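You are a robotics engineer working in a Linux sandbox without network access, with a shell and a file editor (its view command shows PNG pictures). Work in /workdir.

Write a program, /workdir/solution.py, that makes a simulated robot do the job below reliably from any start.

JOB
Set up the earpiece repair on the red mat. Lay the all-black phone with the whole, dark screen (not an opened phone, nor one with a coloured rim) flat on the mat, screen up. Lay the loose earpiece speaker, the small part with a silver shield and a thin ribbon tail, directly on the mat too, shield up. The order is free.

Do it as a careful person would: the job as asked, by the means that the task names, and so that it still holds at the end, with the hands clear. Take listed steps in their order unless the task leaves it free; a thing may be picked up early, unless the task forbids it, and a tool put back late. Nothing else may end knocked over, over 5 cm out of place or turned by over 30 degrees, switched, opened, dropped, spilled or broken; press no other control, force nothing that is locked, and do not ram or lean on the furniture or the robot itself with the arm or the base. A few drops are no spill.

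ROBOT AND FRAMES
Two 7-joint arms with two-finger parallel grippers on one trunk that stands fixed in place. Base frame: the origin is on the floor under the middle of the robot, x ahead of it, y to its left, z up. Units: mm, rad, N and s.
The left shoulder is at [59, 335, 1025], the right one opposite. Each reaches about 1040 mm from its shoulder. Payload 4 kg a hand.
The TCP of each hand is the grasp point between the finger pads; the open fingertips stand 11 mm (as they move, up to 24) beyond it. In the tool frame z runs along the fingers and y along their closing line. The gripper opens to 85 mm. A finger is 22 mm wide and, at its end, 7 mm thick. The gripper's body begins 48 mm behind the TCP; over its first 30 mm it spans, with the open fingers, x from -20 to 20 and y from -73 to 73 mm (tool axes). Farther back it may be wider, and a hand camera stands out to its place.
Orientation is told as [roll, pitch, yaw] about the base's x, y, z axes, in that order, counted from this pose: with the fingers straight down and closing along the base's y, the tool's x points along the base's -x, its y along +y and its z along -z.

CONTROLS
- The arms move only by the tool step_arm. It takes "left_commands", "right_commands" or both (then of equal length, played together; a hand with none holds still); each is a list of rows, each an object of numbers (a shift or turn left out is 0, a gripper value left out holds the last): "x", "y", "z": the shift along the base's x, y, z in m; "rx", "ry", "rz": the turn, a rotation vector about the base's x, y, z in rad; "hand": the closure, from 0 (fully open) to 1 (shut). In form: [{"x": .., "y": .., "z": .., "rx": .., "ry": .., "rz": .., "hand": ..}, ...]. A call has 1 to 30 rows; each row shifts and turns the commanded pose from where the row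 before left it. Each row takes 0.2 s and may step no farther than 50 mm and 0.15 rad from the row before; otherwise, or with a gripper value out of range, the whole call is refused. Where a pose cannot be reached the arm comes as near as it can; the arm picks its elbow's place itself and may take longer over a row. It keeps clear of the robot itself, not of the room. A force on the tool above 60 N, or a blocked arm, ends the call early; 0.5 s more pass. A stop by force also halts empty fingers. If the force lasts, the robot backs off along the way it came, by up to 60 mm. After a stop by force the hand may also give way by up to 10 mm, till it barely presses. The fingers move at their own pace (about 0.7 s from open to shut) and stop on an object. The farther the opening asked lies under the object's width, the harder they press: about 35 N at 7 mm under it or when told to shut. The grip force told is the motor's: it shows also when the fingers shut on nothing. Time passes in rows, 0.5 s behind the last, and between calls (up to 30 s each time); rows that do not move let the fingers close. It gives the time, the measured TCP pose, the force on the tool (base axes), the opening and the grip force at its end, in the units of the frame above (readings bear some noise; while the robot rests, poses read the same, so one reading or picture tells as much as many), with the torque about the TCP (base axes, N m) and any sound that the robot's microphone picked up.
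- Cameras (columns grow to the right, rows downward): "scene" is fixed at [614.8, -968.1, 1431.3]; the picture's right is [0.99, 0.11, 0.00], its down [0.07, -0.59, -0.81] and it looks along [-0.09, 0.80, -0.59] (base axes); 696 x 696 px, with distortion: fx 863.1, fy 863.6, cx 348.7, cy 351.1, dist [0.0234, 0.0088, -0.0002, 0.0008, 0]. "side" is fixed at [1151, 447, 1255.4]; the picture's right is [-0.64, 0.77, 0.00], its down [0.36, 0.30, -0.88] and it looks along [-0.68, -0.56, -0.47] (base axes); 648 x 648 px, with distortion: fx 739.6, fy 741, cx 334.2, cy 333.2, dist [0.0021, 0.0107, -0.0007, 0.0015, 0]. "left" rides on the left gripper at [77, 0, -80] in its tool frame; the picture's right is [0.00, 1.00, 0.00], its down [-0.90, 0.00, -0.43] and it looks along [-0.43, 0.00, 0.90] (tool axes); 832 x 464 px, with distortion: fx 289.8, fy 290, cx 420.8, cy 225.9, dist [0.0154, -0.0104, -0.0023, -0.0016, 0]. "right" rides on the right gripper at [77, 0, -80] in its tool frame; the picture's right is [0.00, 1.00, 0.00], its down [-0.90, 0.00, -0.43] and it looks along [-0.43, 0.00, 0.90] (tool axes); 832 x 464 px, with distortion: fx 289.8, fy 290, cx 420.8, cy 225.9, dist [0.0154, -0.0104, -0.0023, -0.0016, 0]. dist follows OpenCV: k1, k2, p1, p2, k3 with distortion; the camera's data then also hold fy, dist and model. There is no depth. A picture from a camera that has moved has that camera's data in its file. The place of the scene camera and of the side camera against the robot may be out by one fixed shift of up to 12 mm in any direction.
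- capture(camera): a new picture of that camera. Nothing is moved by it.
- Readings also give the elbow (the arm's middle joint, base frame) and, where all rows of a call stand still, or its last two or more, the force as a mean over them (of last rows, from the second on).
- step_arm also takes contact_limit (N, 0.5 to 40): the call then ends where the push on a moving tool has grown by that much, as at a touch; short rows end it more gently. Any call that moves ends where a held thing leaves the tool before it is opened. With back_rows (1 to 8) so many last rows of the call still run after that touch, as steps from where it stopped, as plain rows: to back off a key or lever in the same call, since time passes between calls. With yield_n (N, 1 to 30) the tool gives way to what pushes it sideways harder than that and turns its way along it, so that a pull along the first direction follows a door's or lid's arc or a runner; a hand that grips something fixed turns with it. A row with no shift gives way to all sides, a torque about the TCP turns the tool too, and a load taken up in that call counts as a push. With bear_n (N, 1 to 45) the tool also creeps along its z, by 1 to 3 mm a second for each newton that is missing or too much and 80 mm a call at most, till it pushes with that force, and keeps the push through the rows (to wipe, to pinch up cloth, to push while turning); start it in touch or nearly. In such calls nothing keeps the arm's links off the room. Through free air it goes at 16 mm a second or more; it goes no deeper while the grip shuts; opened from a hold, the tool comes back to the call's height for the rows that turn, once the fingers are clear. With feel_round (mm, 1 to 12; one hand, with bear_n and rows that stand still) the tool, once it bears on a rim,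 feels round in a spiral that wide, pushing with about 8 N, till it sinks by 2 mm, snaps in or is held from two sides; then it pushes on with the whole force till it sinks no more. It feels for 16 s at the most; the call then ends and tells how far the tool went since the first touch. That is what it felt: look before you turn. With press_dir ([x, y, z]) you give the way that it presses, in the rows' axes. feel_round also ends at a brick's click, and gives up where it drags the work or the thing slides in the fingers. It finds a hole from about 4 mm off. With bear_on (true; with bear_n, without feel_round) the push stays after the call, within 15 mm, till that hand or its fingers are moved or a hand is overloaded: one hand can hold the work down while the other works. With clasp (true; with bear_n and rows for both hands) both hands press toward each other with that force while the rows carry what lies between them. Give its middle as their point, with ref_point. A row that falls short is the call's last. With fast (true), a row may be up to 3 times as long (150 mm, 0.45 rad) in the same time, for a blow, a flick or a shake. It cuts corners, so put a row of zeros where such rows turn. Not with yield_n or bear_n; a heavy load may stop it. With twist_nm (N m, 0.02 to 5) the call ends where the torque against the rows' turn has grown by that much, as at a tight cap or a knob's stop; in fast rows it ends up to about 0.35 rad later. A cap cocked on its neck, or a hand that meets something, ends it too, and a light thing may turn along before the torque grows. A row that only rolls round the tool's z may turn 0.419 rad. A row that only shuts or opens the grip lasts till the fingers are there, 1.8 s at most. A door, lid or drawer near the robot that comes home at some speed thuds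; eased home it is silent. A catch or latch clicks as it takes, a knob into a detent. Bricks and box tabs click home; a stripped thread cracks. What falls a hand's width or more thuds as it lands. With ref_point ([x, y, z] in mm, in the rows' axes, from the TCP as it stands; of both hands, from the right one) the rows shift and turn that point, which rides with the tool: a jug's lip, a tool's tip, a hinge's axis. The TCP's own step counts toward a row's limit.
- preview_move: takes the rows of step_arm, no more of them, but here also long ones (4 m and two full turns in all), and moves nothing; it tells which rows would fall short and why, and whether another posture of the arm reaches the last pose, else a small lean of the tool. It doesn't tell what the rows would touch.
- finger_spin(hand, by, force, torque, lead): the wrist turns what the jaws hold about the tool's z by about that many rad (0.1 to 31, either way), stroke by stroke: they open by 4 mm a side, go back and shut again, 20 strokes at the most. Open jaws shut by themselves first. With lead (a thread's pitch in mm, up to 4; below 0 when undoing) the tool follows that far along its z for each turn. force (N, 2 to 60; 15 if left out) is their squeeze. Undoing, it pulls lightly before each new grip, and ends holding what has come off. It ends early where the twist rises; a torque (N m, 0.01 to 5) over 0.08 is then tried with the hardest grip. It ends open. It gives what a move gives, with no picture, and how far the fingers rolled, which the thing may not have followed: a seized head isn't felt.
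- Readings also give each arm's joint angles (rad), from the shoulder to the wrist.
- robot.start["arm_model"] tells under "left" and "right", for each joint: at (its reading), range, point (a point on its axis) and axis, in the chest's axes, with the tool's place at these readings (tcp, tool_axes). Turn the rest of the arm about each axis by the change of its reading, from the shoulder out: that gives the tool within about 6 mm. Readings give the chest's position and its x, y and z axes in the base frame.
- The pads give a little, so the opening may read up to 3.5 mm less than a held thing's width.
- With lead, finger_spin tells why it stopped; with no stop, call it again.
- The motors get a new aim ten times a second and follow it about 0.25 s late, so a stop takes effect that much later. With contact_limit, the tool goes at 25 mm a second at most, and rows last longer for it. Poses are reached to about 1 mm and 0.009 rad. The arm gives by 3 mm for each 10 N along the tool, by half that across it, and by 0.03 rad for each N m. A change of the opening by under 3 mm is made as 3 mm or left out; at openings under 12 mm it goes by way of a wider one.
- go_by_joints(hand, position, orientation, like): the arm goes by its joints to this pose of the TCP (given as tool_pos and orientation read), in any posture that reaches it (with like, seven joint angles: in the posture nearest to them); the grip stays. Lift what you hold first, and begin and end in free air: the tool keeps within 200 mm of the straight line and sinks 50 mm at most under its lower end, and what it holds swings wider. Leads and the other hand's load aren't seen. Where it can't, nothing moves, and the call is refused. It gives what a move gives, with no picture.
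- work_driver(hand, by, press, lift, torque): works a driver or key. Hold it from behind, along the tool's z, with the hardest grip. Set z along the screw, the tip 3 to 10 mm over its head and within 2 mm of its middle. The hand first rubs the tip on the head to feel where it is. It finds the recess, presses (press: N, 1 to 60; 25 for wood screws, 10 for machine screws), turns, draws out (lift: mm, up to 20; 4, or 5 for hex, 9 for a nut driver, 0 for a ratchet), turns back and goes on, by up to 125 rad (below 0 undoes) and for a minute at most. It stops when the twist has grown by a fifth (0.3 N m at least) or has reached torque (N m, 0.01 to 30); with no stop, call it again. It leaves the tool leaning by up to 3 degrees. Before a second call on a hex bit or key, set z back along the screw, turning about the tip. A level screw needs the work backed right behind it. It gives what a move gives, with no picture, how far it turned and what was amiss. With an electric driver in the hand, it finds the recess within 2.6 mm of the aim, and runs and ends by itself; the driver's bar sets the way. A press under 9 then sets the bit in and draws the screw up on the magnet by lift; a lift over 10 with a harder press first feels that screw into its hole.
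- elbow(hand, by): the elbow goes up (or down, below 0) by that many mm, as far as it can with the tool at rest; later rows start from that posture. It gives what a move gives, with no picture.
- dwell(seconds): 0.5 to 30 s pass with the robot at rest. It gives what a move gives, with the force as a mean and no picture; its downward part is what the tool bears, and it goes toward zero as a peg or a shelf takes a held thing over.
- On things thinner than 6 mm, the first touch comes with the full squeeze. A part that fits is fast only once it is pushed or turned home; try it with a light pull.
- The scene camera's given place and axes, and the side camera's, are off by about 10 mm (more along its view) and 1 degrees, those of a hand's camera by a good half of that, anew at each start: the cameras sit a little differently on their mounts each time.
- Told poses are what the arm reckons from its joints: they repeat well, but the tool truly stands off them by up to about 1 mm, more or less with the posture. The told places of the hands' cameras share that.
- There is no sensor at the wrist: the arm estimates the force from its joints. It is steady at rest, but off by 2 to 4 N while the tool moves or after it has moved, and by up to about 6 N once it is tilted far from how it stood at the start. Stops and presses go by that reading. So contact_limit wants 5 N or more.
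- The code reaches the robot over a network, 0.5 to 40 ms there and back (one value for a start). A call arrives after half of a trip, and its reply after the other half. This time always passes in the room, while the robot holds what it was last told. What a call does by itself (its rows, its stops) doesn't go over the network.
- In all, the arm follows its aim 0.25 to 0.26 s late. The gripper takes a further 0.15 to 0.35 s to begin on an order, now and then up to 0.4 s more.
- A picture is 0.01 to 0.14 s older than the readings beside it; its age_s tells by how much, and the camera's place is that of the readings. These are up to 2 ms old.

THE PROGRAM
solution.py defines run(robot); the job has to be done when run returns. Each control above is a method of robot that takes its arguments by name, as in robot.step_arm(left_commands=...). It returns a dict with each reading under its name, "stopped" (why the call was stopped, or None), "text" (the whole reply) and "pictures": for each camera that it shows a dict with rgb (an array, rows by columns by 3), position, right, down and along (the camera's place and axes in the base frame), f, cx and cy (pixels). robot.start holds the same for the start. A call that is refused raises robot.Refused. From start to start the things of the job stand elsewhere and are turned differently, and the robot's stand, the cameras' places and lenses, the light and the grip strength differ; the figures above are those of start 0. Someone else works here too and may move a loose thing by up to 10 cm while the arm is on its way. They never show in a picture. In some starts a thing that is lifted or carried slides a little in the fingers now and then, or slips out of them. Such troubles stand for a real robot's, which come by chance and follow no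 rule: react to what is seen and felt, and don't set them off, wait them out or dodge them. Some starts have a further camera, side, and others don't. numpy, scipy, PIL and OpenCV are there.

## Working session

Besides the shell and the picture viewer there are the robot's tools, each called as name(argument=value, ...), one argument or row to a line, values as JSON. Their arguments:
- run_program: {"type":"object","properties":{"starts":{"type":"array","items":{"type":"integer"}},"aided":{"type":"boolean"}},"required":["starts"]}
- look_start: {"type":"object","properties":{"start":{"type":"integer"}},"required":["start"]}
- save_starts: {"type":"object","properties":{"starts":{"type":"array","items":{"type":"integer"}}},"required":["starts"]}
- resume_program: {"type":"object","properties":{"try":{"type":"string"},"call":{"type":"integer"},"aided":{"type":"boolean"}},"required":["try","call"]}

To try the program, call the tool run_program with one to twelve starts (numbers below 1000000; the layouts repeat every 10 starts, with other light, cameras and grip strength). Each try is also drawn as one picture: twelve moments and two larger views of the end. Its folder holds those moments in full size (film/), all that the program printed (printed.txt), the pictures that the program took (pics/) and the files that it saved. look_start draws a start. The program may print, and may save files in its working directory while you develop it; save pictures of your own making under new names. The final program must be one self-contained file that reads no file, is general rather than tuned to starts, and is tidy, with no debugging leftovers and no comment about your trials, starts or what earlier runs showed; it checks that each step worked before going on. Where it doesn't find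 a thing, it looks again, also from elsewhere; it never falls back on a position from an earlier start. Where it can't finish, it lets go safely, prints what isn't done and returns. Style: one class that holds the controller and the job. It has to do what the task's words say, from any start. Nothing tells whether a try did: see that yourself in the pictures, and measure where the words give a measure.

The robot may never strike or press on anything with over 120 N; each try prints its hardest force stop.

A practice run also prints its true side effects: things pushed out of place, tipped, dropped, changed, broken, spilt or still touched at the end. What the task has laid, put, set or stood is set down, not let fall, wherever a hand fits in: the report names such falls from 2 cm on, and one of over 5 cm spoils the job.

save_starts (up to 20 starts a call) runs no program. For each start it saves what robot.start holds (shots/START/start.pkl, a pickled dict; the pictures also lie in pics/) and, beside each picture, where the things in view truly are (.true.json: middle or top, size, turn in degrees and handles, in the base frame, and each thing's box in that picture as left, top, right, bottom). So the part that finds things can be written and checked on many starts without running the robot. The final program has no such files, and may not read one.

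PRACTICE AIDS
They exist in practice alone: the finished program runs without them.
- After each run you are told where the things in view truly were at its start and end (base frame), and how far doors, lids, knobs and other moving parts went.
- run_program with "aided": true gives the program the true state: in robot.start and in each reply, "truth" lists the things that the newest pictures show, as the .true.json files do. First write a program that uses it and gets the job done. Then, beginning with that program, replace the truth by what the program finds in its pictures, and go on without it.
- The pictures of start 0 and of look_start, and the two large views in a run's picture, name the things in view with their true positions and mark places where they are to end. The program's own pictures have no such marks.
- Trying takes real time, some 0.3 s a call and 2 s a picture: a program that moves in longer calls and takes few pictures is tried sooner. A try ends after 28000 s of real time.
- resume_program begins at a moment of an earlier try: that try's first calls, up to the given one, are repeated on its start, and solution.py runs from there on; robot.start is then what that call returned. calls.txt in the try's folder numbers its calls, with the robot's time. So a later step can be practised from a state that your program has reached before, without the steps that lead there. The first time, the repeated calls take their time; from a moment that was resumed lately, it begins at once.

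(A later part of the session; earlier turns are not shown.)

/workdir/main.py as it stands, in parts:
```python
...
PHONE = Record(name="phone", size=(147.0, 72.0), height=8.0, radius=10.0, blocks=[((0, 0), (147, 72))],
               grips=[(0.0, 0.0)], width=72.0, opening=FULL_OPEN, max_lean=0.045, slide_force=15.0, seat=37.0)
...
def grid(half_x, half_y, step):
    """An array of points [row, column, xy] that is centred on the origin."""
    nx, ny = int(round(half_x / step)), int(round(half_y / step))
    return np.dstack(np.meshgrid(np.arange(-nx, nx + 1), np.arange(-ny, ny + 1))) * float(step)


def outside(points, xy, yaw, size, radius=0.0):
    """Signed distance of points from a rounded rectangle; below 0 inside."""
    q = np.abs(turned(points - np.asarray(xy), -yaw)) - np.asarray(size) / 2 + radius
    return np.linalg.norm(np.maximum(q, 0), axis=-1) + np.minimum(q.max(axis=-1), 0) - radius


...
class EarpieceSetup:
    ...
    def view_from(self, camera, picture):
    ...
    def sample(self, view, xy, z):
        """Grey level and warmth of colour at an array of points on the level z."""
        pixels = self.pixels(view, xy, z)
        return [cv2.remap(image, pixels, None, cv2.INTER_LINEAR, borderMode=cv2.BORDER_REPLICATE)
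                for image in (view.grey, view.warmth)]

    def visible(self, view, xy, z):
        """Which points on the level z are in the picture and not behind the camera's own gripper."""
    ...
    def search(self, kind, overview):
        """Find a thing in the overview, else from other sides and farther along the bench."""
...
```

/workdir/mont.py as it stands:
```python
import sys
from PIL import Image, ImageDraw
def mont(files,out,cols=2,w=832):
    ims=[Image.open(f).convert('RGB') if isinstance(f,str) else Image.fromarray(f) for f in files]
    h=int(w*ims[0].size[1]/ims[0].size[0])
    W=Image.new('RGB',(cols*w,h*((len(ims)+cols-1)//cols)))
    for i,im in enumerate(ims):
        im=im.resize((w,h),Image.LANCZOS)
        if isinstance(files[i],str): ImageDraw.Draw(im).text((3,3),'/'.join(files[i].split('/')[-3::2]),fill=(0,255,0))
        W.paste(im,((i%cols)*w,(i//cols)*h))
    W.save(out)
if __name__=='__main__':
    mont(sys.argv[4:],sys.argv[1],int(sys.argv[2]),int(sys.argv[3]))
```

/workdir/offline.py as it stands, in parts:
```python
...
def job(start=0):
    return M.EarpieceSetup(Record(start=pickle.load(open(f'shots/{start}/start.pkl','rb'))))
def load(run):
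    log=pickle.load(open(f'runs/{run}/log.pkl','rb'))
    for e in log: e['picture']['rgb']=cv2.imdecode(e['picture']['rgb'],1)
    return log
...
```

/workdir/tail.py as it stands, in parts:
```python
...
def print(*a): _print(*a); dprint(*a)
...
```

```bash
cd /workdir && sed -n 420,887p main.py
```

```text
        arm = self.arms[hand]
        return pose[..., :3] - arm.tool * tool_axes(pose)[..., 2] - arm.shoulder

    def bearing(self, hand, xy):
        offset = xy - self.arms[hand].shoulder[:2]
        return np.arctan2(offset[..., 1], offset[..., 0])

    def strain(self, hand, poses):
        """The cost of working at these poses: it grows toward the ends of the reach and of the wrist's roll."""
        slack = self.arms[hand].reach - np.linalg.norm(self.wrist(hand, raised(poses, CARRY_HEIGHT)), axis=-1)
        roll = np.abs(poses[:, 3] - self.bearing(hand, poses[:, :2]))
        cost = (np.maximum(30 - slack, 0) / 10) ** 2 + (roll / 1.6) ** 4
        return np.where((slack > MIN_SLACK) & (roll < 2.3), cost, np.inf)

    def pulled_in(self, hand, pose, slack=MIN_SLACK):
        """The pose, drawn level toward the shoulder as far as it is out of reach."""
        wrist = self.wrist(hand, pose)
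        limit = np.sqrt(max((self.arms[hand].reach - slack) ** 2 - wrist[2] ** 2, 0))
        excess = max(1 - limit / np.linalg.norm(wrist[:2]), 0)
        return pose - np.r_[excess * wrist[:2], 0, 0, 0, 0]

    def pose(self, hand):
        axes = Rotation.from_euler("xyz", self.state[hand + "_orientation"]).as_matrix() * [-1, -1, 1]
        heading, lean, tilt = Rotation.from_matrix(axes).as_euler("ZXY")
        return np.r_[self.state[hand + "_tool_pos"], heading, -tilt, lean]

    def rest_pose(self, hand):
        return np.array([500, HANDS[hand] * 400, self.mat.z + 220, 0, 0.1, 0])

    def unwind(self, hand):
        """Go by the joints to the rest pose, elbow up and with the wrist's roll in mid-range."""
        pose = self.rest_pose(hand)
        orientation = Rotation.from_matrix(tool_axes(pose) * [-1, 1, -1]).as_euler("xyz")
        self.state = self.robot.go_by_joints(hand=hand, position=pose[:3].tolist(), orientation=orientation.tolist(),
                                             like=[0, 0.4, 0, 1.8, 0, 0.8, 0])
        if np.linalg.norm(self.pose(hand)[:3] - pose[:3]) > 20:
            raise Setback(f"the {hand} hand did not get to its rest pose")

    def withdraw(self):
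        if self.out is not None:
            self.let_go()
            self.travel(self.out, self.rest_pose(self.out))
            self.out = None

    def travel(self, hand, goal, opening=FULL_OPEN):
        """Move an empty hand: high over the bench on all but short ways, and slowly and feeling when near it."""
        if self.out != hand:
            self.withdraw()
            self.out = hand
        start = self.pose(hand)
        if np.linalg.norm(goal[:2] - start[:2]) > 40 or np.abs(goal[3:] - start[3:]).max() > 0.25:
            for pose in (start, goal):
                if pose[2] < self.mat.z + 85:
                    self.move(hand, self.pulled_in(hand, np.r_[pose[:2], self.mat.z + 100, pose[3:]]))
        if goal[2] < self.mat.z + 85:
            self.move(hand, goal, step=5, opening=opening, contact_limit=BUMP_FORCE)
        else:
            self.move(hand, goal, opening=opening)
        if abs(self.state[hand + "_width"] - opening) > 2:
            self.set_jaws(hand, opening)

    def play(self, hand, goal, step, opening=None, **limits):
        """Play the rows of a straight way to a pose, by step mm a row; return why they were stopped, or None."""
        start = self.pose(hand)
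        way = goal - start
        count = int(max(np.linalg.norm(way[:3]) / step, np.abs(way[3:]).sum() / min(0.12, step / 120))) + 1
        poses = np.array([start] + [self.pulled_in(hand, start + way * k / count, 2) for k in range(1, count + 1)])
        axes = Rotation.from_matrix(tool_axes(poses))
        steps = np.c_[np.diff(poses[:, :3], axis=0) / 1000, (axes[1:] * axes[:-1].inv()).as_rotvec()]
        rows = [dict(zip(("x", "y", "z", "rx", "ry", "rz"), row)) for row in steps.tolist()]
        if opening is not None:
            rows[0]["hand"] = 1 - opening / FULL_OPEN
        for first in range(0, count, 30):
            self.state = self.robot.step_arm(**{hand + "_commands": rows[first:first + 30]}, **limits)
            if self.state["stopped"]:
                break
        return self.state["stopped"]

    def move(self, hand, goal, step=35.0, **options):
        """Go straight to a pose, and make sure of having got there."""
        for _ in range(3):
            stopped = self.play(hand, goal, step, **options)
            if stopped:
                raise Setback(stopped)
            if np.linalg.norm((self.pose(hand) - self.pulled_in(hand, goal, 2))[:3]) < 4:
                return
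        raise Setback(f"the {hand} hand fell short of its goal")

    def touch_down(self, hand, lowest):
        """Sink slowly toward a pose; return whether something was touched on the way."""
        return bool(self.play(hand, lowest, step=1.3, contact_limit=TOUCH_FORCE))

    def set_jaws(self, hand, opening):
        self.state = self.robot.step_arm(**{hand + "_commands": [{"hand": 1 - opening / FULL_OPEN}, {}, {}]})

    # -------------------------------------------------------------- cameras

    def view_from(self, camera, picture):
        rgb = cv2.GaussianBlur(picture["rgb"].astype(np.float32), (0, 0), 0.6)
        red, green, blue = cv2.split(rgb)
        total = red + green + blue
        view = Record(camera=camera, position=np.array(picture["position"], float),
                      axes=np.c_[picture["right"], picture["down"], picture["along"]],
                      focal=np.array([picture["f"], picture.get("fy", picture["f"])]),
                      centre=np.array([picture["cx"], picture["cy"]]),
                      dist=np.array(picture.get("dist", np.zeros(5)), float),
                      rgb=rgb, grey=total / 3, warmth=(red - blue) / (total + 60), tool=None)
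        if camera in HANDS:
            view.tool, view.opening = self.pose(camera), self.state[camera + "_width"]
        return view

    def look(self, camera):
        self.state = self.robot.dwell(seconds=0.5)
        return self.view_from(camera, self.robot.capture(camera=camera)["pictures"][camera])

    def look_at(self, hand, xy, distance, heading=0.0, tilt=0.44, lean=0.0):
        """Take a picture with this spot of the bench a little above its middle, clear of the fingers."""
        pose = np.array([0, 0, 0, heading, tilt, lean])
        sight = np.array([77, 0, -80]) + distance * np.array([-0.29, 0, 0.96])
        pose[:3] = np.r_[xy, self.mat.z] - tool_axes(pose) @ sight
        self.travel(hand, self.pulled_in(hand, pose, 20))
        return self.look(hand)

    def eye(self, view, mount=None):
        """The camera's place and axes, corrected by its calibration."""
        if mount is None:
            mount = self.mounts.get(view.camera, np.zeros(6))
        return view.position + view.axes @ mount[:3], view.axes @ Rotation.from_rotvec(mount[3:]).as_matrix()

    def on_plane(self, view, rays, z, mount=None):
        """Where rays, given in the camera's axes, meet the level z."""
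        origin, axes = self.eye(view, mount)
        rays = rays @ axes.T
        return origin[:2] + rays[:, :2] * (z - origin[2]) / rays[:, 2:]

    def pixels(self, view, xy, z):
        """The pixels that show an array of points on the level z; -1 behind or far beside the camera."""
        origin, axes = self.eye(view)
        local = (xy - origin[:2]) @ axes[:2] + (z - origin[2]) * axes[2]
        x, y = np.moveaxis(local[..., :2] / np.maximum(local[..., 2:], 1), -1, 0)
        k1, k2, p1, p2, k3 = view.dist
        r2 = x * x + y * y
        radial = 1 + r2 * (k1 + r2 * (k2 + r2 * k3))
        bent = np.stack([x * radial + 2 * p1 * x * y + p2 * (r2 + 2 * x * x),
                         y * radial + 2 * p2 * x * y + p1 * (r2 + 2 * y * y)], axis=-1)
        return np.where(r2[..., None] < 3.5, bent * view.focal + view.centre, -1).astype(np.float32)

    def sample(self, view, xy, z):
        """Grey level and warmth of colour at an array of points on the level z."""
        pixels = self.pixels(view, xy, z)
        return [cv2.remap(image, pixels, None, cv2.INTER_LINEAR, borderMode=cv2.BORDER_REPLICATE)
                for image in (view.grey, view.warmth)]

    def visible(self, view, xy, z):
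        """Which points on the level z are in the picture and not behind the camera's own gripper."""
        pixels = self.pixels(view, xy, z)
        shown = ((pixels >= 0) & (pixels <= np.array(view.grey.shape[::-1]) - 1)).all(axis=-1)
        if view.tool is not None:
            axes = tool_axes(view.tool)
            lens = (self.eye(view)[0] - view.tool[:3]) @ axes
            rays = (xy - view.tool[:2]) @ axes[:2] + (z - view.tool[2]) * axes[2] - lens
            for face in np.linspace(-0.5, 0.5, 5) * FINGER_WIDTH:
                share = (face - lens[0]) / np.minimum(rays[..., 0], -1e-6)
                across, along = np.abs(lens[1] + share * rays[..., 1]), lens[2] + share * rays[..., 2]
                finger = (along < np.interp(view.opening, *TIP_REACH) + 2) & (across > view.opening / 2 - 2)
                shown &= ~((share < 1) & (finger | (along < -40)))
        return shown

    @staticmethod
    def outline_rays(view, field, where):
        """Rays, in the camera's axes, to the points where a picture-sized field crosses zero."""
        points = []
        for values, mask, order in ((field, where, [0, 1]), (field.T, where.T, [1, 0])):
            before, after = values[:, :-1], values[:, 1:]
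            crossing = (before * after < 0) & mask[:, :-1]
            rows, columns = np.nonzero(crossing)
            points.append(np.c_[columns + before[crossing] / (before[crossing] - after[crossing]), rows][:, order])
        points = np.concatenate(points)
        if len(points) < 50:
            return None
        points = (points[::len(points) // 600 + 1] - view.centre) / view.focal
        rays = cv2.undistortPoints(points[:, None], np.eye(3), view.dist)[:, 0]
        return np.c_[rays, np.ones(len(rays))]

    # ------------------------------------------------------------------ mat

    def mat_outline(self, view):
        """Rays to the rim of the largest red patch, or None."""
        red, green, blue = cv2.split(view.rgb)
        redness = red - 2 * green + blue
        mask = (redness > 0.48 * view.grey) & (blue < 1.3 * green + 5) & (red > 1.5 * blue) & (red > 40)
        mask = cv2.morphologyEx(mask.astype(np.uint8), cv2.MORPH_OPEN, np.ones((5, 5)))
        contours = cv2.findContours(mask, cv2.RETR_EXTERNAL, cv2.CHAIN_APPROX_SIMPLE)[0]
        patch = max(contours, key=cv2.contourArea, default=None)
        if patch is None or cv2.contourArea(patch) < 1500:
            return None
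        inside = cv2.drawContours(np.zeros_like(mask), [patch], -1, 1, cv2.FILLED)
        rim = cv2.drawContours(np.zeros_like(mask), [patch], -1, 1, 5)
        return self.outline_rays(view, redness - np.median(redness[inside > 0]) / 2, rim > 0)

    def box_mat(self, view, rays, z):
        """The smallest rectangle round the mat's rim, if that lay on the level z."""
        xy, size, degrees = cv2.minAreaRect(self.on_plane(view, rays, z).astype(np.float32))
        return Record(xy=np.array(xy), z=z - MAT.height, size=np.sort(size)[::-1],
                      yaw=np.radians(degrees + 90 * (size[0] < size[1])))

    def fit_mat(self, outlines, guess, spread, scales, mount_spread=1e-3):
        """Fit the mat, and one camera's mount, to (view, rays) pairs.

        spread says how far the mat's x, y, z, yaw and sides may be from the guess.
        Returns the mat, the mount and the worst view's median error.
        """
        mount = self.mounts.get(outlines[0][0].camera, np.zeros(6)) if mount_spread > 1 else np.zeros(6)
        start = np.r_[guess.xy, guess.z, guess.yaw, guess.size, mount]
        spread = np.r_[spread, np.full(3, mount_spread), np.full(3, mount_spread / 400)]

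        def errors(x):
            return [outside(self.on_plane(view, rays, x[2] + MAT.height, x[6:] if mount_spread > 1 else None),
                            x[:2], x[3], x[4:6]) for view, rays in outlines]

        def residuals(change, scale):
            weighted = [robust(e, scale) * 6 / np.sqrt(len(e)) for e in errors(start + change * spread)]
            return np.concatenate(weighted + [change])

        change = np.zeros(12)
        for scale in scales:
            change = least_squares(residuals, change, args=(scale,), max_nfev=30).x
        x = start + change * spread
        return Record(xy=x[:2], z=x[2], yaw=x[3], size=x[4:6]), x[6:], max(np.median(np.abs(e)) for e in errors(x))

    def find_mat(self):
        """Place the mat roughly, by its size in the view that shows it best."""
        pictures = self.state["pictures"]
        for _ in range(3):
            guesses = []
            for camera, picture in pictures.items():
                view = self.view_from(camera, picture)
                rays = self.mat_outline(view)
                if rays is not None:
                    depth = 500 * np.sqrt(np.prod(MAT.size) / np.prod(self.box_mat(view, rays, view.position[2] - 500).size))
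                    guess = self.box_mat(view, rays, view.position[2] - depth)
                    if np.abs(guess.size / MAT.size - 1).max() < 0.08:
                        guesses.append(guess)
            if guesses:
                self.mat = max(guesses, key=lambda guess: guess.z)  # a partly hidden mat seems farther off
                return
            for hand, side in HANDS.items():
                self.state = self.robot.step_arm(**{hand + "_commands": [{"z": 0.025, "ry": -0.07}] * 3})
            pictures = {camera: self.robot.capture(camera=camera)["pictures"][camera] for camera in pictures}
        raise Setback("no camera shows the red mat")

    def calibrate(self, hand):
        """Measure how the hand's camera sits on its mount, and the mat with it, from five sides."""
        for _ in range(3):
            outlines = []
            bearing = self.bearing(hand, self.mat.xy)
            for distance, turn, tilt, lean in ((310, 0, 0.44, 0), (250, -0.9, 0.55, 0), (240, -1.1, 0.2, 0.35),
                                               (240, 1.1, 0.2, -0.35), (250, 0.9, 0.55, 0)):
                view = self.look_at(hand, self.mat.xy, distance, bearing + turn, tilt, lean)
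                rays = self.mat_outline(view)
                if rays is not None:
                    outlines.append((view, rays))
            if len(outlines) < 4:
                continue
            guess = self.box_mat(*outlines[0], self.mat.z + MAT.height)
            self.mat, self.mounts[hand], error = self.fit_mat(outlines, guess, [50, 50, 50, 0.3, 50, 50], (8, 2, 0.6), 4)
            if error < 0.8:
                return
        raise Setback(f"the {hand} hand's camera could not be calibrated on the mat")

    def track_mat(self, view):
        """Bring the mat's place up to date from one calibrated view."""
        rays = self.mat_outline(view)
        if rays is None:
            raise Setback("the mat is not where it was")
        guess = self.box_mat(view, rays, self.mat.z + MAT.height)
        guess.size = self.mat.size
        mat, _, error = self.fit_mat([(view, rays)], guess, [50, 50, 0.01, 0.3, 0.01, 0.01], (8, 2))
        if error < 2:
            self.mat.xy, self.mat.yaw = mat.xy, mat.yaw

    # --------------------------------------------------------------- things

    def search(self, kind, overview):
        """Find a thing in the overview, else from other sides and farther along the bench."""
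        last = self.seen.pop(kind.name, None)
        spots = [] if last is None else [(last.xy, 220, 0.0), (last.xy, 220, 0.7), (last.xy, 220, -0.7)]
        spots += [(self.mat.xy + [ahead, aside], 260, turn)
                  for ahead, turn in ((0, 0.0), (70, 0.5)) for aside in (220, -220, 0, 420, -420)]
        thing = self.locate(kind, overview, self.mat.xy, 420)
        for xy, distance, turn in spots:
            if thing is not None:
                break
            hand = "left" if xy[1] > 0 else "right"
            thing = self.locate(kind, self.look_at(hand, xy, distance, self.bearing(hand, xy) + turn), xy, 280)
        if thing is not None:
            self.seen[kind.name] = thing

    def locate(self, kind, view, around, radius):
        """The thing as it lies within radius of a spot, if the view shows it; else None."""
        match, fit = (self.match_phone, self.fit_phone) if kind is PHONE else (self.match_speaker, self.fit_speaker)
        guesses = match(view, around, radius)
        if kind.name in self.seen:
            guesses.append((self.seen[kind.name].xy, self.seen[kind.name].yaw))
        fits = [fit(view, xy, yaw) for xy, yaw in guesses]
        fits = [thing for thing in fits if thing and np.linalg.norm(thing.xy - around) < 1.5 * radius]
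        thing = max(fits, key=lambda thing: thing.score, default=None)
        if thing is not None:
            thing.obstacles = cKDTree(self.find_obstacles(view, thing))
        return thing

    def find_obstacles(self, view, thing):
        """Points round a thing where something dark and colourless stands on the bench: a tray's rim, a pad, a tool."""
        points, top = thing.xy + grid(160, 160, 1.25), self.mat.z + thing.kind.height
        grey, warmth = self.sample(view, points, top)
        shown = self.visible(view, points, top) & (points[..., 0] > self.front + 5) & (outside_thing(points, thing) > 4)
        dark = shown & (warmth < 0.07) & (grey < 0.6 * np.median(grey[shown & (warmth >= np.median(warmth[shown]))]))
        return points[cv2.morphologyEx(dark.astype(np.uint8), cv2.MORPH_OPEN, np.ones((3, 3))) > 0]

    def best_matches(self, view, around, radius, z, step, yaws, score):
        """The best few (xy, yaw) for a pattern on the level z.

        score(grey, warmth, shown, yaw) rates every point of a top view with step mm a pixel.
        """
        points = around + grid(radius, radius, step)
        shown = self.visible(view, points, z)
        if not shown.any():
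            return []
        rows, columns = np.nonzero(shown)
        crop = np.s_[rows.min():rows.max() + 1, columns.min():columns.max() + 1]
        points, shown = points[crop], shown[crop].astype(np.float32)
        grey, warmth = self.sample(view, points, z)
        scores = np.array([score(grey, warmth, shown, yaw) for yaw in yaws])
        best, matches = scores.max(axis=0), []
        for _ in range(4):
            peak = np.unravel_index(np.argmax(best), best.shape)
            if best[peak] <= 0:
                break
            matches.append((points[peak], yaws[np.argmax(scores[:, peak[0], peak[1]])]))
            best[np.linalg.norm(points - points[peak], axis=-1) < 15 * step] = 0
        return matches

    @staticmethod
    def mean_under(image, mask):
        """For each place of a mask, the mean of the image under it."""
        return cv2.filter2D(image, -1, (mask / mask.sum()).astype(np.float32), borderType=cv2.BORDER_CONSTANT)

    def match_phone(self, view, around, radius):
        """Guesses for the phone: colourless slabs of its size on the warm-coloured bench or mat."""
        window = grid(96, 96, 2)

        def score(grey, warmth, shown, yaw):
            distance = outside(window, (0, 0), yaw, PHONE.size, PHONE.radius)
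            warm = (np.clip(warmth, 0, 0.12) / 0.12 - 0.5) * shown
            return self.mean_under(warm, (distance > 2) & (distance < 10)) - self.mean_under(warm, distance < -2)

        z = self.mat.z + PHONE.height / 2
        return self.best_matches(view, around, radius + 95, z, 2, np.radians(np.arange(0, 180, 6)), score)

    def fit_phone(self, view, xy, yaw):
        """Fit the phone's rim to the edges near a guess; None unless its size is right and its face plain and dark."""
        size = np.array(PHONE.size)
        for reach in (10, 5, 3):
            rim, normals, offsets, sharp = self.trace_rim(view, xy, yaw, size, reach)
            if sharp.sum() < 25:
                return None
            # How far a shift, a turn and a change of size move each rim point outward.
            effect = np.c_[normals, (rim[:, 0] * normals[:, 1] - rim[:, 1] * normals[:, 0]) / 50, np.abs(normals) / 2]
            change = least_squares(lambda c: np.r_[robust((effect @ c - offsets)[sharp], reach / 4), 0.2 * c[:3],
                                                   size + c[3:] - PHONE.size], np.zeros(5)).x
            xy, yaw, size = xy + turned(change[:2], yaw), yaw + change[2] / 50, size + change[3:]
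        traced = sharp & (np.abs(effect @ change - offsets) < 1.2)
        ends, sides = ([np.sum(traced & (way * normals[:, axis] > 0.9)) for way in (-1, 1)] for axis in (0, 1))
        local = grid(84, 46, 1)
        distance = outside(local, (0, 0), 0, PHONE.size, PHONE.radius)
        points, top = xy + turned(local, yaw), self.mat.z + PHONE.height
        shown = self.visible(view, points, top)
        face, ring = shown & (distance < -4), shown & (distance > 4)
        if face.sum() < 4000 or ring.sum() < 500:
            return None
        grey, warmth = self.sample(view, points, top)
        tinted = np.mean(warmth[face] > np.median(warmth[face]) + 0.09)
        detail = np.abs(cv2.GaussianBlur(grey, (0, 0), 1) - cv2.GaussianBlur(grey, (0, 0), 2))
        dark, plain = np.mean(grey[face] < 0.55 * np.percentile(grey[ring], 75)), np.mean(detail[face] < 5)
        phone = Record(kind=PHONE, xy=xy, yaw=yaw, score=traced.mean())
        vars(phone).update(size=size, ends=ends, sides=sides, dark=dark, plain=plain, tinted=tinted); self.note(view, phone)  # DEV
        shaped = phone.score > 0.65 and max(ends) >= 8 and min(sides) >= 8 and np.abs(size - PHONE.size).max() < 5
        return phone if shaped and dark > 0.3 and plain > 0.72 and tinted < 0.05 else None

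    def trace_rim(self, view, xy, yaw, size, reach):
        """Seek the edge across the phone's rim, all round where it shows.

        Returns the rim points and outward normals (in the phone's axes), how far out the edge lies, and if it is sharp.
        """
        corner = size / 2 - PHONE.radius
        along, across = np.linspace(-1, 1, 33) * corner[0], np.linspace(-1, 1, 15) * corner[1]
        rim = np.array([(u, way * size[1] / 2) for way in (-1, 1) for u in along]
                       + [(way * size[0] / 2, v) for way in (-1, 1) for v in across])
        normals = np.repeat([(0.0, -1.0), (0.0, 1.0), (-1.0, 0.0), (1.0, 0.0)], [33, 33, 15, 15], axis=0)
        steps = np.arange(-reach - 1, reach + 1.01, 0.25)
        points = xy + turned(rim[:, None] + normals[:, None] * steps[:, None], yaw)
        # A side that faces the camera ends at its foot, the others at their top.
        facing = np.sum((self.eye(view)[0][:2] - xy - turned(rim, yaw)) * turned(normals, yaw), axis=1) > 0
        z = self.mat.z + np.where(facing, 1.0, PHONE.height)[:, None, None]
        shown = self.visible(view, points, z)[:, np.abs(steps) < 3].all(axis=1)
        grey, warmth = self.sample(view, points, z)
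        strength = sum(np.maximum(profile[:, 8:] - profile[:, :-8], 0) for profile in (np.sqrt(grey) / 6, warmth / 0.15))
        peak = np.maximum(strength - 0.7 * strength.max(axis=1, keepdims=True), 0) + 1e-9
        peak *= np.abs(np.arange(peak.shape[1]) - np.argmax(strength, axis=1)[:, None]) <= 6
        offsets = peak @ steps[4:-4] / peak.sum(axis=1)
        return rim[shown], normals[shown], offsets[shown], strength.max(axis=1)[shown] > 0.4

    def note(self, view, thing): pass  # DEV
    @staticmethod
    def draw_speaker(half_x, half_y, step, yaw=0.0):
        """The speaker's grey levels and its cover (0 to 1) on a grid, softened as in a picture."""
        rows, columns = grid(half_x, half_y, step).shape[:2]
        canvas = np.zeros((rows * 5, columns * 5, 2), np.float32)
        for level, outline in SPEAKER_PARTS:
            corners = turned(outline, yaw) * 5 / step + (np.array([columns, rows]) * 5 - 1) / 2
            cv2.fillPoly(canvas, [np.round(corners * 16).astype(np.int32)], (level, 1), shift=4)
        light, cover = cv2.split(cv2.GaussianBlur(canvas, (0, 0), 3 / step)[2::5, 2::5])
        return light / np.maximum(cover, 1e-3), cover

    def match_speaker(self, view, around, radius):
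        """Guesses for the speaker: its pattern of shield, housing and tail, which shows only with the shield up."""
        def score(grey, warmth, shown, yaw):
            light, cover = self.draw_speaker(32, 32, 1.25, yaw)
            body = cover > 0.7
            pattern = np.where(body, light - light[body].mean(), 0)
            spread = np.sqrt(np.maximum(self.mean_under(grey * grey, body) - self.mean_under(grey, body) ** 2, 0) + 200)
            match = cv2.filter2D(grey, -1, pattern / np.linalg.norm(pattern) / np.sqrt(body.sum())) / spread
            warm = np.clip(warmth, 0.02, 0.14) / 0.12
            halo = (cv2.dilate(cover, np.ones((9, 9))) > 0.5) & (cover < 0.2)
            contrast = cv2.filter2D(warm, -1, (halo / halo.sum() - body / body.sum()).astype(np.float32))
            return (match + contrast / 2) * shown

        z = self.mat.z + SPEAKER.height
        return self.best_matches(view, around, radius + 35, z, 1.25, np.radians(np.arange(0, 360, 12)), score)

    def fit_speaker(self, view, xy, yaw):
        """Fit the speaker's pattern and outline near a guess; None unless they agree well with the picture."""
        local = grid(31, 20, 0.5)
        light, cover = self.draw_speaker(31, 20, 0.5)
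        top = self.mat.z + SPEAKER.height
        shown = self.visible(view, xy + turned(local, yaw), top)
        body = shown & (cover > 0.8)
        near = shown & (cv2.dilate(cover, np.ones((13, 13))) > 0.5)
        if body.sum() < 0.7 * np.sum(cover > 0.8):
            return None

        def likeness(x):
            grey, warmth = self.sample(view, x[:2] + turned(local, x[2] / 20), top)
            return correlation(grey[body], light[body]), correlation(warmth[near], -cover[near])

        start = np.r_[xy, yaw * 20]
        x = minimize(lambda x: -sum(likeness(x)), start, method="Nelder-Mead",
                     options={"initial_simplex": np.r_[[start], start + np.eye(3)], "xatol": 0.1, "fatol": 0.01}).x
        pattern, shape = likeness(x)
        speaker = Record(kind=SPEAKER, xy=x[:2], yaw=x[2] / 20, score=max(0.3 * pattern + 0.7 * shape, pattern - 0.15))
        vars(speaker).update(pattern=pattern, shape=shape); self.note(view, speaker)  # DEV
        before = self.seen.get(SPEAKER.name)
        expected = before is not None and self.same_place(speaker, before) and np.cos(speaker.yaw - before.yaw) > 0
        return speaker if speaker.score > (0.6 if expected else 0.78) else None


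def run(robot):
    EarpieceSetup(robot).run()
```

```bash
cd /workdir && cat tail.py; echo ------; cat t3.py; echo -----; cat t2.py; echo ----; cat offline.py; ls runs
```

```text
# ---- development only
import pickle, time, functools, itertools
np.set_printoptions(precision=2, suppress=True, linewidth=200)
_LOG=open('dev.txt','w')
_print=print
def dprint(*a): _print(*a,file=_LOG,flush=True)
def print(*a): _print(*a); dprint(*a)
def _fmt(r):
    if r is None: return 'None'
    return ' '.join(f'{k}={np.round(np.degrees(wrap(v)) if k=="yaw" else v,2)}' for k,v in vars(r).items() if k not in('kind','obstacles'))
class Dev(EarpieceSetup):
    log=[]
    def __init__(s,robot):
        super().__init__(robot); s.log=[]; s.truth={}
    def view_from(s,camera,picture):
        v=super().view_from(camera,picture); v.n=len(s.log)
        s.log.append(dict(camera=camera,picture=picture,state={k:x for k,x in s.state.items() if k not in('pictures','text')},calls=[],
                          mat=s.mat and Record(**vars(s.mat)),front=s.front,mounts=dict(s.mounts),seen={k:Record(**vars(x)) for k,x in s.seen.items()}))
        return v
    def locate(s,kind,view,around,radius,*a,**k):
        t=time.process_time(); r=super().locate(kind,view,around,radius,*a,**k)
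        s.log[view.n]['calls'].append(dict(kind=kind.name,around=np.array(around),radius=radius,mat=Record(**vars(s.mat)),mounts=dict(s.mounts),result=None if r is None else Record(**vars(r))))
        dprint(f'  [{s.state["clock"]}] locate {kind.name} v{view.n} r={radius}: {_fmt(r)} cpu {time.process_time()-t:.1f}'); return r
    def best_shift(s,h,t):
        r=super().best_shift(h,t); dprint('  shift',r); return r
    def slide(s,h,k,p):
        super().slide(h,k,p); s.pr('slid',h)
    def find_mat(s):
        super().find_mat(); dprint('  rough mat',_fmt(s.mat))
    def calibrate(s,h):
        super().calibrate(h); dprint('  cal',h,s.mounts[h][:3],np.degrees(s.mounts[h][3:]),_fmt(s.mat))
    def pr(s,tag,h):
        p=s.pose(h); dprint(f'  [{s.state["clock"]}] {tag} {h}',p[:3],np.degrees(p[3:]),'tipz %.1f'%(p[2]-tip_depth(p,s.state[h+'_width'])),'w',s.state[h+'_width'],'g',s.state[h+'_grasp_force'],'F',s.state[h+'_wrist_force'],(s.state['stopped'] or '')[18:70],s.state.get('sound',''))
    def touch_down(s,h,*a,**k):
        r=super().touch_down(h,*a,**k); s.pr('touch',h); return r
    def set_jaws(s,h,o):
        super().set_jaws(h,o); s.pr('jaws',h)
    def check_hold(s,h):
        s.pr('hold',h); super().check_hold(h)
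    def line_up(s,kind):
        h,p=super().line_up(kind); dprint('  plan',h,{k:(np.r_[v[:3],np.degrees(v[3:])] if isinstance(v,np.ndarray) and v.shape==(6,) else v) for k,v in vars(p).items()}); return h,p
JOB=Dev
def run(robot):
    d=JOB(robot)
    try: d.run()
    finally:
        for e in d.log: e['picture']=dict(e['picture'],rgb=cv2.imencode('.png',e['picture']['rgb'])[1])
        pickle.dump(d.log,open('log.pkl','wb'))
------
from offline import *
import glob,os
j=job()
notes=[]; j.note=lambda v,t:notes.append(t)
kinds=sys.argv[1].split(',')
for run in sys.argv[2:]:
    run=os.path.basename(run); log=load(run)
    for n,e in enumerate(log):
        for c in e['calls']:
            if c['kind'] not in kinds: continue
            notes.clear(); v,r=replay(j,e,c)
            others=[t for t in notes if r is None or np.linalg.norm(t.xy-r.xy)>4]
            o=max(others,key=lambda t:t.score,default=None)
            print(run,n,c['radius'],fmt(r).replace('z=',''),'| next',fmt(o) if r is None else (o and round(o.score,2)))
-----
from offline import *
from mont import mont
j=job(); j.note=lambda v,t:print('      ',fmt(t))
ims=[]
for a in sys.argv[1:]:
    run,n=a.split(':'); e=load(run)[int(n)]
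    for c in e['calls']:
        v,r=replay(j,e,c); print(a,c['kind'],fmt(r))
    ims.append(e['picture']['rgb'])
mont(ims,'/tmp/a.png',2,832)
----
import pickle, numpy as np, cv2, importlib.util, sys
from types import SimpleNamespace as Record
import main as M
np.set_printoptions(precision=2, suppress=True, linewidth=200)
def fmt(r):
    if r is None: return 'None'
    return ' '.join(f'{k}={np.round(np.degrees(M.wrap(v)) if k=="yaw" else v,2)}' for k,v in vars(r).items() if k not in('kind','obstacles'))
def job(start=0):
    return M.EarpieceSetup(Record(start=pickle.load(open(f'shots/{start}/start.pkl','rb'))))
def load(run):
    log=pickle.load(open(f'runs/{run}/log.pkl','rb'))
    for e in log: e['picture']['rgb']=cv2.imdecode(e['picture']['rgb'],1)
    return log
def replay(j,e,c):
    j.state=e['state']; j.mat=c['mat']; j.mounts=c['mounts']; j.front=j.mat.xy[0]-97
    v=j.view_from(e['camera'],e['picture'])
    return v,j.locate(M.PHONE if c['kind']=='phone' else M.SPEAKER,v,c['around'],c['radius'])
002_start3
003_start0
003_start3
004_start0
004_start1
004_start2
004_start4
004_start5
004_start8
005_start1
005_start2
006_start1
006_start3
007_start1
008_start1
009_start5
009_start6
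009_start7
009_start8
009_start9
010_start2
010_start4
011_start1
011_start9
```

```bash
cd /workdir && cp main.py main_v2.py && nproc && (time python t3.py phone,speaker runs/009_start5 runs/009_start6 runs/009_start7 runs/009_start8 runs/009_start9 > /tmp/base_a.txt) 2>&1 | tail -3 & cd /workdir && (time python t3.py phone,speaker runs/010_start2 runs/010_start4 > /tmp/base_b.txt) 2>&1 | tail -3 & cd /workdir && (time python t3.py phone,speaker runs/011_start1 runs/011_start9 > /tmp/base_c.txt) 2>&1 | tail -3; wait; wc -l /tmp/base_*.txt; grep -h None /tmp/base_*.txt | grep "None |" | cut -c1-230
```

```text
2
real	1m31.354s
user	0m57.818s
sys	0m0.439s
real	2m40.422s
user	2m6.374s
sys	0m0.931s
real	3m20.244s
user	2m50.479s
sys	0m1.262s
   71 /tmp/base_a.txt
  181 /tmp/base_b.txt
  216 /tmp/base_c.txt
  468 total
009_start8 22 15 None | next xy=[717.47 202.58] yaw=173.88 score=0.49 pattern=0.64 shape=0.42
010_start2 18 420 None | next xy=[ 787.97 -203.69] yaw=89.35 score=0.99 size=[141.7   68.24] ends=[15 14] sides=[33 33] dark=1.0 plain=0.98 tinted=0.0
010_start2 55 420 None | next xy=[ 799.4  -144.54] yaw=-1.91 score=0.77 size=[145.    77.97] ends=[14 11] sides=[16 33] dark=0.96 plain=0.96 tinted=0.01
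010_start4 18 420 None | next xy=[814.78 235.06] yaw=173.03 score=0.68 pattern=0.83 shape=0.28
010_start4 26 420 None | next xy=[ 921.86 -183.92] yaw=-17.29 score=0.76 pattern=0.91 shape=0.33
010_start4 40 420 None | next xy=[749.31 135.65] yaw=90.22 score=0.77 pattern=0.92 shape=0.7
010_start4 74 420 None | next xy=[ 749.71 -148.88] yaw=0.01 score=0.77 size=[146.2   77.21] ends=[14 14] sides=[33 13] dark=1.0 plain=0.99 tinted=0.0
010_start4 78 15 None | next xy=[ 770.71 -152.46] yaw=0.01 score=0.85 size=[147.    72.43] ends=[0 0] sides=[28 28] dark=0.75 plain=0.82 tinted=0.12
011_start1 48 420 None | next xy=[698.55 141.76] yaw=39.81 score=0.75 pattern=0.89 shape=0.68
011_start1 77 130 None | next xy=[893.45 239.73] yaw=161.25 score=0.55 pattern=0.7 shape=0.23
011_start1 78 15 None | next xy=[715.85 232.69] yaw=118.03 score=0.51 pattern=0.62 shape=0.47
011_start9 49 420 None | next xy=[748.21  93.  ] yaw=39.22 score=0.75 pattern=0.89 shape=0.68
011_start9 66 15 None | next xy=[819.89 229.1 ] yaw=154.13 score=0.54 pattern=0.69 shape=-0.14
```

```bash
cd /workdir && cat > t5.py <<'EOF'
from offline import *
j=job()
for run in sys.argv[1:]:
    log=load(run)
    for n,e in enumerate(log):
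        if e['calls'] and e['calls'][0]['radius']==420:
            c=e['calls'][0]; j.state=e['state']; j.mat=c['mat']; j.mounts=c['mounts']
            v=j.view_from(e['camera'],e['picture'])
            pts=j.mat.xy+M.grid(90,220,2); g,w=j.sample(v,pts,j.mat.z); sh=j.visible(v,pts,j.mat.z)
            d=M.outside(pts,j.mat.xy,j.mat.yaw,j.mat.size)
            print(run,n,e['camera'],'bench',np.percentile(w[sh&(d>5)],[5,25,50,75]),np.median(g[sh&(d>5)]),'mat',np.percentile(w[sh&(d<-5)],[5,50]),np.median(g[sh&(d<-5)]))
            if n>22: break
EOF
python t5.py 009_start5 009_start6 009_start7 009_start8 009_start9 010_start2 010_start4 011_start1 011_start9
```

```text
009_start5 14 right bench [-0.03  0.09  0.14  0.17] 126.30321 mat [0.33 0.33] 92.07414
009_start5 18 right bench [0.01 0.14 0.15 0.17] 153.83032 mat [-0.02  0.33] 93.896805
009_start5 22 left bench [-0.02  0.1   0.12  0.13] 132.22292 mat [-0.05  0.29] 80.66488
009_start5 26 left bench [-0.02  0.1   0.12  0.13] 135.67789 mat [-0.05  0.29] 83.15154
009_start6 14 right bench [-0.07  0.04  0.1   0.12] 129.72443 mat [0.28 0.29] 90.859344
009_start6 18 right bench [-0.04  0.09  0.11  0.12] 157.19247 mat [-0.06  0.29] 95.20604
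009_start6 23 left bench [-0.02  0.09  0.11  0.13] 188.45265 mat [-0.06  0.29] 115.85479
009_start7 14 right bench [-0.05  0.07  0.12  0.14] 130.79999 mat [0.3  0.31] 93.97336
009_start7 18 right bench [-0.02  0.11  0.13  0.14] 168.19202 mat [-0.04  0.31] 102.90194
009_start7 22 left bench [-0.01  0.11  0.13  0.14] 157.42575 mat [-0.04  0.3 ] 96.90053
009_start8 14 right bench [-0.06  0.06  0.11  0.13] 133.01566 mat [0.29 0.3 ] 95.6127
009_start8 18 right bench [-0.03  0.1   0.12  0.13] 141.97961 mat [-0.05  0.29] 86.629135
009_start8 23 left bench [-0.02  0.1   0.12  0.14] 148.20053 mat [-0.04  0.3 ] 91.29795
009_start9 14 right bench [-0.07  0.06  0.1   0.12] 132.46216 mat [0.28 0.29] 93.66127
009_start9 18 right bench [-0.04  0.09  0.11  0.12] 147.8264 mat [-0.06  0.28] 89.58309
009_start9 22 left bench [-0.03  0.08  0.1   0.11] 149.0427 mat [-0.07  0.27] 88.53431
010_start2 14 right bench [-0.07  0.05  0.1   0.12] 124.46871 mat [0.28 0.29] 87.685814
010_start2 18 left bench [-0.06  0.05  0.11  0.13] 125.71382 mat [0.29 0.3 ] 90.37039
010_start2 23 right bench [-0.04  0.09  0.11  0.13] 148.8005 mat [-0.06  0.29] 88.84957
010_start4 14 right bench [-0.08  0.04  0.09  0.11] 127.641525 mat [0.27 0.28] 91.023766
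010_start4 18 left bench [-0.05  0.06  0.12  0.14] 125.56501 mat [0.3  0.31] 89.945786
010_start4 22 left bench [-0.05  0.07  0.12  0.14] 123.96956 mat [0.3  0.31] 88.80508
010_start4 26 right bench [-0.05  0.08  0.1   0.12] 134.08688 mat [-0.08  0.27] 80.92569
011_start1 14 right bench [-0.06  0.07  0.11  0.14] 115.63355 mat [0.29 0.3 ] 82.79476
011_start1 17 left bench [-0.07  0.05  0.11  0.13] 126.131424 mat [0.29 0.29] 92.92988
011_start1 21 right bench [-0.02  0.1   0.12  0.14] 128.1807 mat [-0.05  0.29] 78.56512
011_start1 25 left bench [-0.02  0.1   0.12  0.13] 139.00784 mat [-0.05  0.29] 86.87233
011_start9 14 right bench [-0.07  0.06  0.1   0.12] 133.43024 mat [0.28 0.29] 94.25074
011_start9 18 left bench [-0.09  0.04  0.09  0.11] 135.25284 mat [0.27 0.27] 97.2157
011_start9 22 right bench [-0.03  0.09  0.11  0.12] 141.77309 mat [-0.07  0.28] 86.42212
011_start9 26 left bench [-0.03  0.08  0.1   0.11] 156.94022 mat [-0.08  0.27] 95.25047
```

```bash
cd /workdir && python - <<'EOF'
s=open('main.py').read()
s=s.replace("""        total = red + green + blue
        view = Record(""","""        total = red + green + blue
        warmth = np.minimum((red - blue) / (total + 60), 0.16)  # capped, so that the mat and the bench are alike in it
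        view = Record(""")
s=s.replace("warmth=(red - blue) / (total + 60), tool=None)","warmth=warmth, tool=None)")
s=s.replace("np.abs(size - PHONE.size).max() < 5","np.abs(size - PHONE.size).max() < 7")
open('main.py','w').write(s)
EOF
(python t3.py phone,speaker runs/009_start5 runs/009_start6 runs/009_start7 runs/009_start8 runs/009_start9 > /tmp/new_a.txt;  python t3.py phone,speaker runs/010_start2 runs/010_start4 > /tmp/new_b.txt) &  python t3.py phone,speaker runs/011_start1 runs/011_start9 > /tmp/new_c.txt; wait; grep -h None /tmp/new_*.txt | grep "None |" | cut -c1-230
cat > cmp.py <<'EOF'
import re,numpy as np,sys
def rd(p):
    out=[]
    for k in 'abc':
        for l in open(f'/tmp/{p}_{k}.txt'):
            h,t=l.split('|')
            m=re.search(r'xy=\[\s*(\S+)\s+(\S+)\s*\] yaw=(\S+) score=(\S+)',h)
            o=re.search(r'next ([\d.]+)\s*$',t)
            out.append((' '.join(h.split()[:3]),'size' in h,None if not m else np.array([float(x) for x in m.groups()]),float(o.group(1)) if o else 0))
    return out
a,b=rd(sys.argv[1]),rd(sys.argv[2])
for ph in (True,False):
    for r in ('420','130','15','280'):
        P=[(x,y) for x,y in zip(a,b) if x[2] is not None and y[2] is not None and x[1]==ph and x[0].split()[2]==r]
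        if not P: continue
        d=np.array([y[2]-x[2] for x,y in P])
        print('phone' if ph else 'speaker',r,len(P),'dxy max',np.abs(d[:,:2]).max().round(2),'score old min/med',np.percentile([x[2][3] for x,y in P],[0,50]),'new',np.percentile([y[2][3] for x,y in P],[0,50]),'next max',max(x[3] for x,y in P),max(y[3] for x,y in P))
EOF
python cmp.py base new
```

```text
009_start8 22 15 None | next xy=[717.47 202.58] yaw=173.88 score=0.49 pattern=0.64 shape=0.42
010_start4 18 420 None | next xy=[814.78 235.06] yaw=173.03 score=0.68 pattern=0.83 shape=0.28
010_start4 26 420 None | next xy=[ 921.86 -183.92] yaw=-17.29 score=0.76 pattern=0.91 shape=0.33
010_start4 78 15 None | next xy=[ 770.72 -152.45] yaw=0.02 score=0.85 size=[147.    72.43] ends=[0 0] sides=[28 28] dark=0.75 plain=0.82 tinted=0.12
011_start1 77 130 None | next xy=[889.39 239.68] yaw=161.2 score=0.55 pattern=0.7 shape=0.23
011_start1 78 15 None | next xy=[715.82 232.56] yaw=118.31 score=0.51 pattern=0.62 shape=0.47
011_start9 66 15 None | next xy=[819.89 229.1 ] yaw=154.13 score=0.54 pattern=0.69 shape=-0.14
phone 420 105 dxy max 0.29 score old min/med [0.86 0.99] new [0.86 0.99] next max 0.99 0.99
phone 130 54 dxy max 0.31 score old min/med [0.86  0.985] new [0.86 0.98] next max 0.92 0.98
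phone 15 15 dxy max 0.17 score old min/med [0.94 1.  ] new [0.94 1.  ] next max 0.88 0.81
phone 280 3 dxy max 0.01 score old min/med [0.95 0.97] new [0.95 0.97] next max 0.72 0.54
speaker 420 103 dxy max 0.16 score old min/med [0.79 0.94] new [0.8  0.92] next max 0.7 0.7
speaker 130 148 dxy max 0.14 score old min/med [0.81 0.94] new [0.81 0.94] next max 0.71 0.71
speaker 15 22 dxy max 0.1 score old min/med [0.8   0.875] new [0.81  0.895] next max 0.68 0.68
speaker 280 5 dxy max 0.06 score old min/med [0.86 0.87] new [0.9  0.92] next max 0.68 0.68
```

```bash
cd /workdir && python t2.py 010_start4:26 010_start4:18 | cut -c1-200; grep -n "v26\|v27\|v28\|v18\|v19\|CASE" runs/010_start4/dev.txt | cut -c1-200 | head -30; cat c1.py | head -20
```

```text
       xy=[717.06  -7.1 ] yaw=87.9 score=1.0 size=[147.02  72.13] ends=[15 15] sides=[33 33] dark=0.78 plain=0.98 tinted=0.0
       xy=[718.05  21.73] yaw=88.0 score=0.54 size=[147.    71.93] ends=[0 0] sides=[26 26] dark=0.69 plain=0.99 tinted=0.18
       xy=[716.14 -33.32] yaw=87.91 score=0.67 size=[147.    72.26] ends=[10  0] sides=[27 27] dark=0.63 plain=0.96 tinted=0.16
       xy=[880.96 -95.04] yaw=81.91 score=0.98 size=[150.42  70.64] ends=[14 15] sides=[18 32] dark=0.1 plain=0.75 tinted=0.0
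010_start4:26 phone xy=[717.06  -7.1 ] yaw=87.9 score=1.0 size=[147.02  72.13] ends=[15 15] sides=[33 33] dark=0.78 plain=0.98 tinted=0.0
       xy=[825.31 158.26] yaw=-95.1 score=0.67 pattern=0.82 shape=0.37
       xy=[ 921.86 -183.92] yaw=-17.29 score=0.76 pattern=0.91 shape=0.33
010_start4:26 speaker None
       xy=[ 737.25 -209.75] yaw=89.72 score=1.0 size=[144.9   70.53] ends=[15 15] sides=[33 33] dark=1.0 plain=1.0 tinted=0.0
       xy=[ 737.37 -184.2 ] yaw=89.73 score=0.68 size=[147.    70.51] ends=[ 0 11] sides=[27 27] dark=0.87 plain=0.96 tinted=0.15
       xy=[ 737.13 -242.02] yaw=89.79 score=0.54 size=[147.   70.5] ends=[0 0] sides=[25 27] dark=0.79 plain=0.95 tinted=0.22
       xy=[878.45 -94.86] yaw=82.02 score=0.98 size=[150.12  69.93] ends=[14 15] sides=[33 32] dark=0.1 plain=0.76 tinted=0.0
010_start4:18 phone xy=[ 737.25 -209.75] yaw=89.72 score=1.0 size=[144.9   70.53] ends=[15 15] sides=[33 33] dark=1.0 plain=1.0 tinted=0.0
       xy=[824.07 158.09] yaw=-94.36 score=0.67 pattern=0.82 shape=0.37
       xy=[814.78 235.06] yaw=173.03 score=0.68 pattern=0.83 shape=0.28
010_start4:18 speaker None
6:#### CASE speaker (20, 185) 90 (24, 0)
18:  [112.8] locate phone v18 r=420: xy=[ 737.13 -209.77] yaw=89.6 score=1.0 size=[144.88  70.79] ends=[15 15] sides=[33 33] dark=1.0 plain=1.0 tinted=0.0 cpu 0.5
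19:  [112.8] locate speaker v18 r=420: None cpu 1.6
20:  [117.9] locate speaker v19 r=280: xy=[768.81 197.63] yaw=89.89 score=0.92 pattern=0.94 shape=0.91 cpu 1.4
40:  [187.4] locate phone v26 r=420: xy=[717.01  -7.1 ] yaw=87.84 score=1.0 size=[147.54  72.71] ends=[15 15] sides=[33 33] dark=0.78 plain=0.98 tinted=0.0 cpu 0.4
41:  [187.4] locate speaker v26 r=420: None cpu 1.5
42:  [195.8] locate speaker v27 r=280: xy=[790.48 196.15] yaw=88.9 score=0.93 pattern=0.94 shape=0.92 cpu 1.4
43:  [201.8] locate speaker v28 r=130: xy=[791.64 196.75] yaw=88.79 score=0.84 pattern=0.88 shape=0.82 cpu 0.7
65:#### CASE speaker (-20, 128) 0 None
74:#### CASE speaker (0, 122) 90 None
103:#### CASE speaker (-20, 118) 10 None
112:#### CASE speaker (-10, 235) 0 (0, 22)
121:#### CASE speaker (15, 190) -95 (33, 0)
156:#### CASE phone (-5, -230) 75 (50, 0)
191:#### CASE phone (0, -165) 0 None
220:#### CASE phone (0, -125) 10 None
248:#### CASE phone (-20, -250) 110 (0, -20)
CASES=[(SPEAKER,(-20,128),0,None),(SPEAKER,(-20,133),0,None),(SPEAKER,(-20,123),180,None),(SPEAKER,(10,117),180,None),(SPEAKER,(-20,139),0,None),(SPEAKER,(0,128),40,None),
       (SPEAKER,(10,235),0,(0,24)),(SPEAKER,(25,200),-90,(26,0)),(SPEAKER,(15,235),20,(45,22)),(SPEAKER,(-85,200),90,None),(SPEAKER,(15,190),30,(17,0))]
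```

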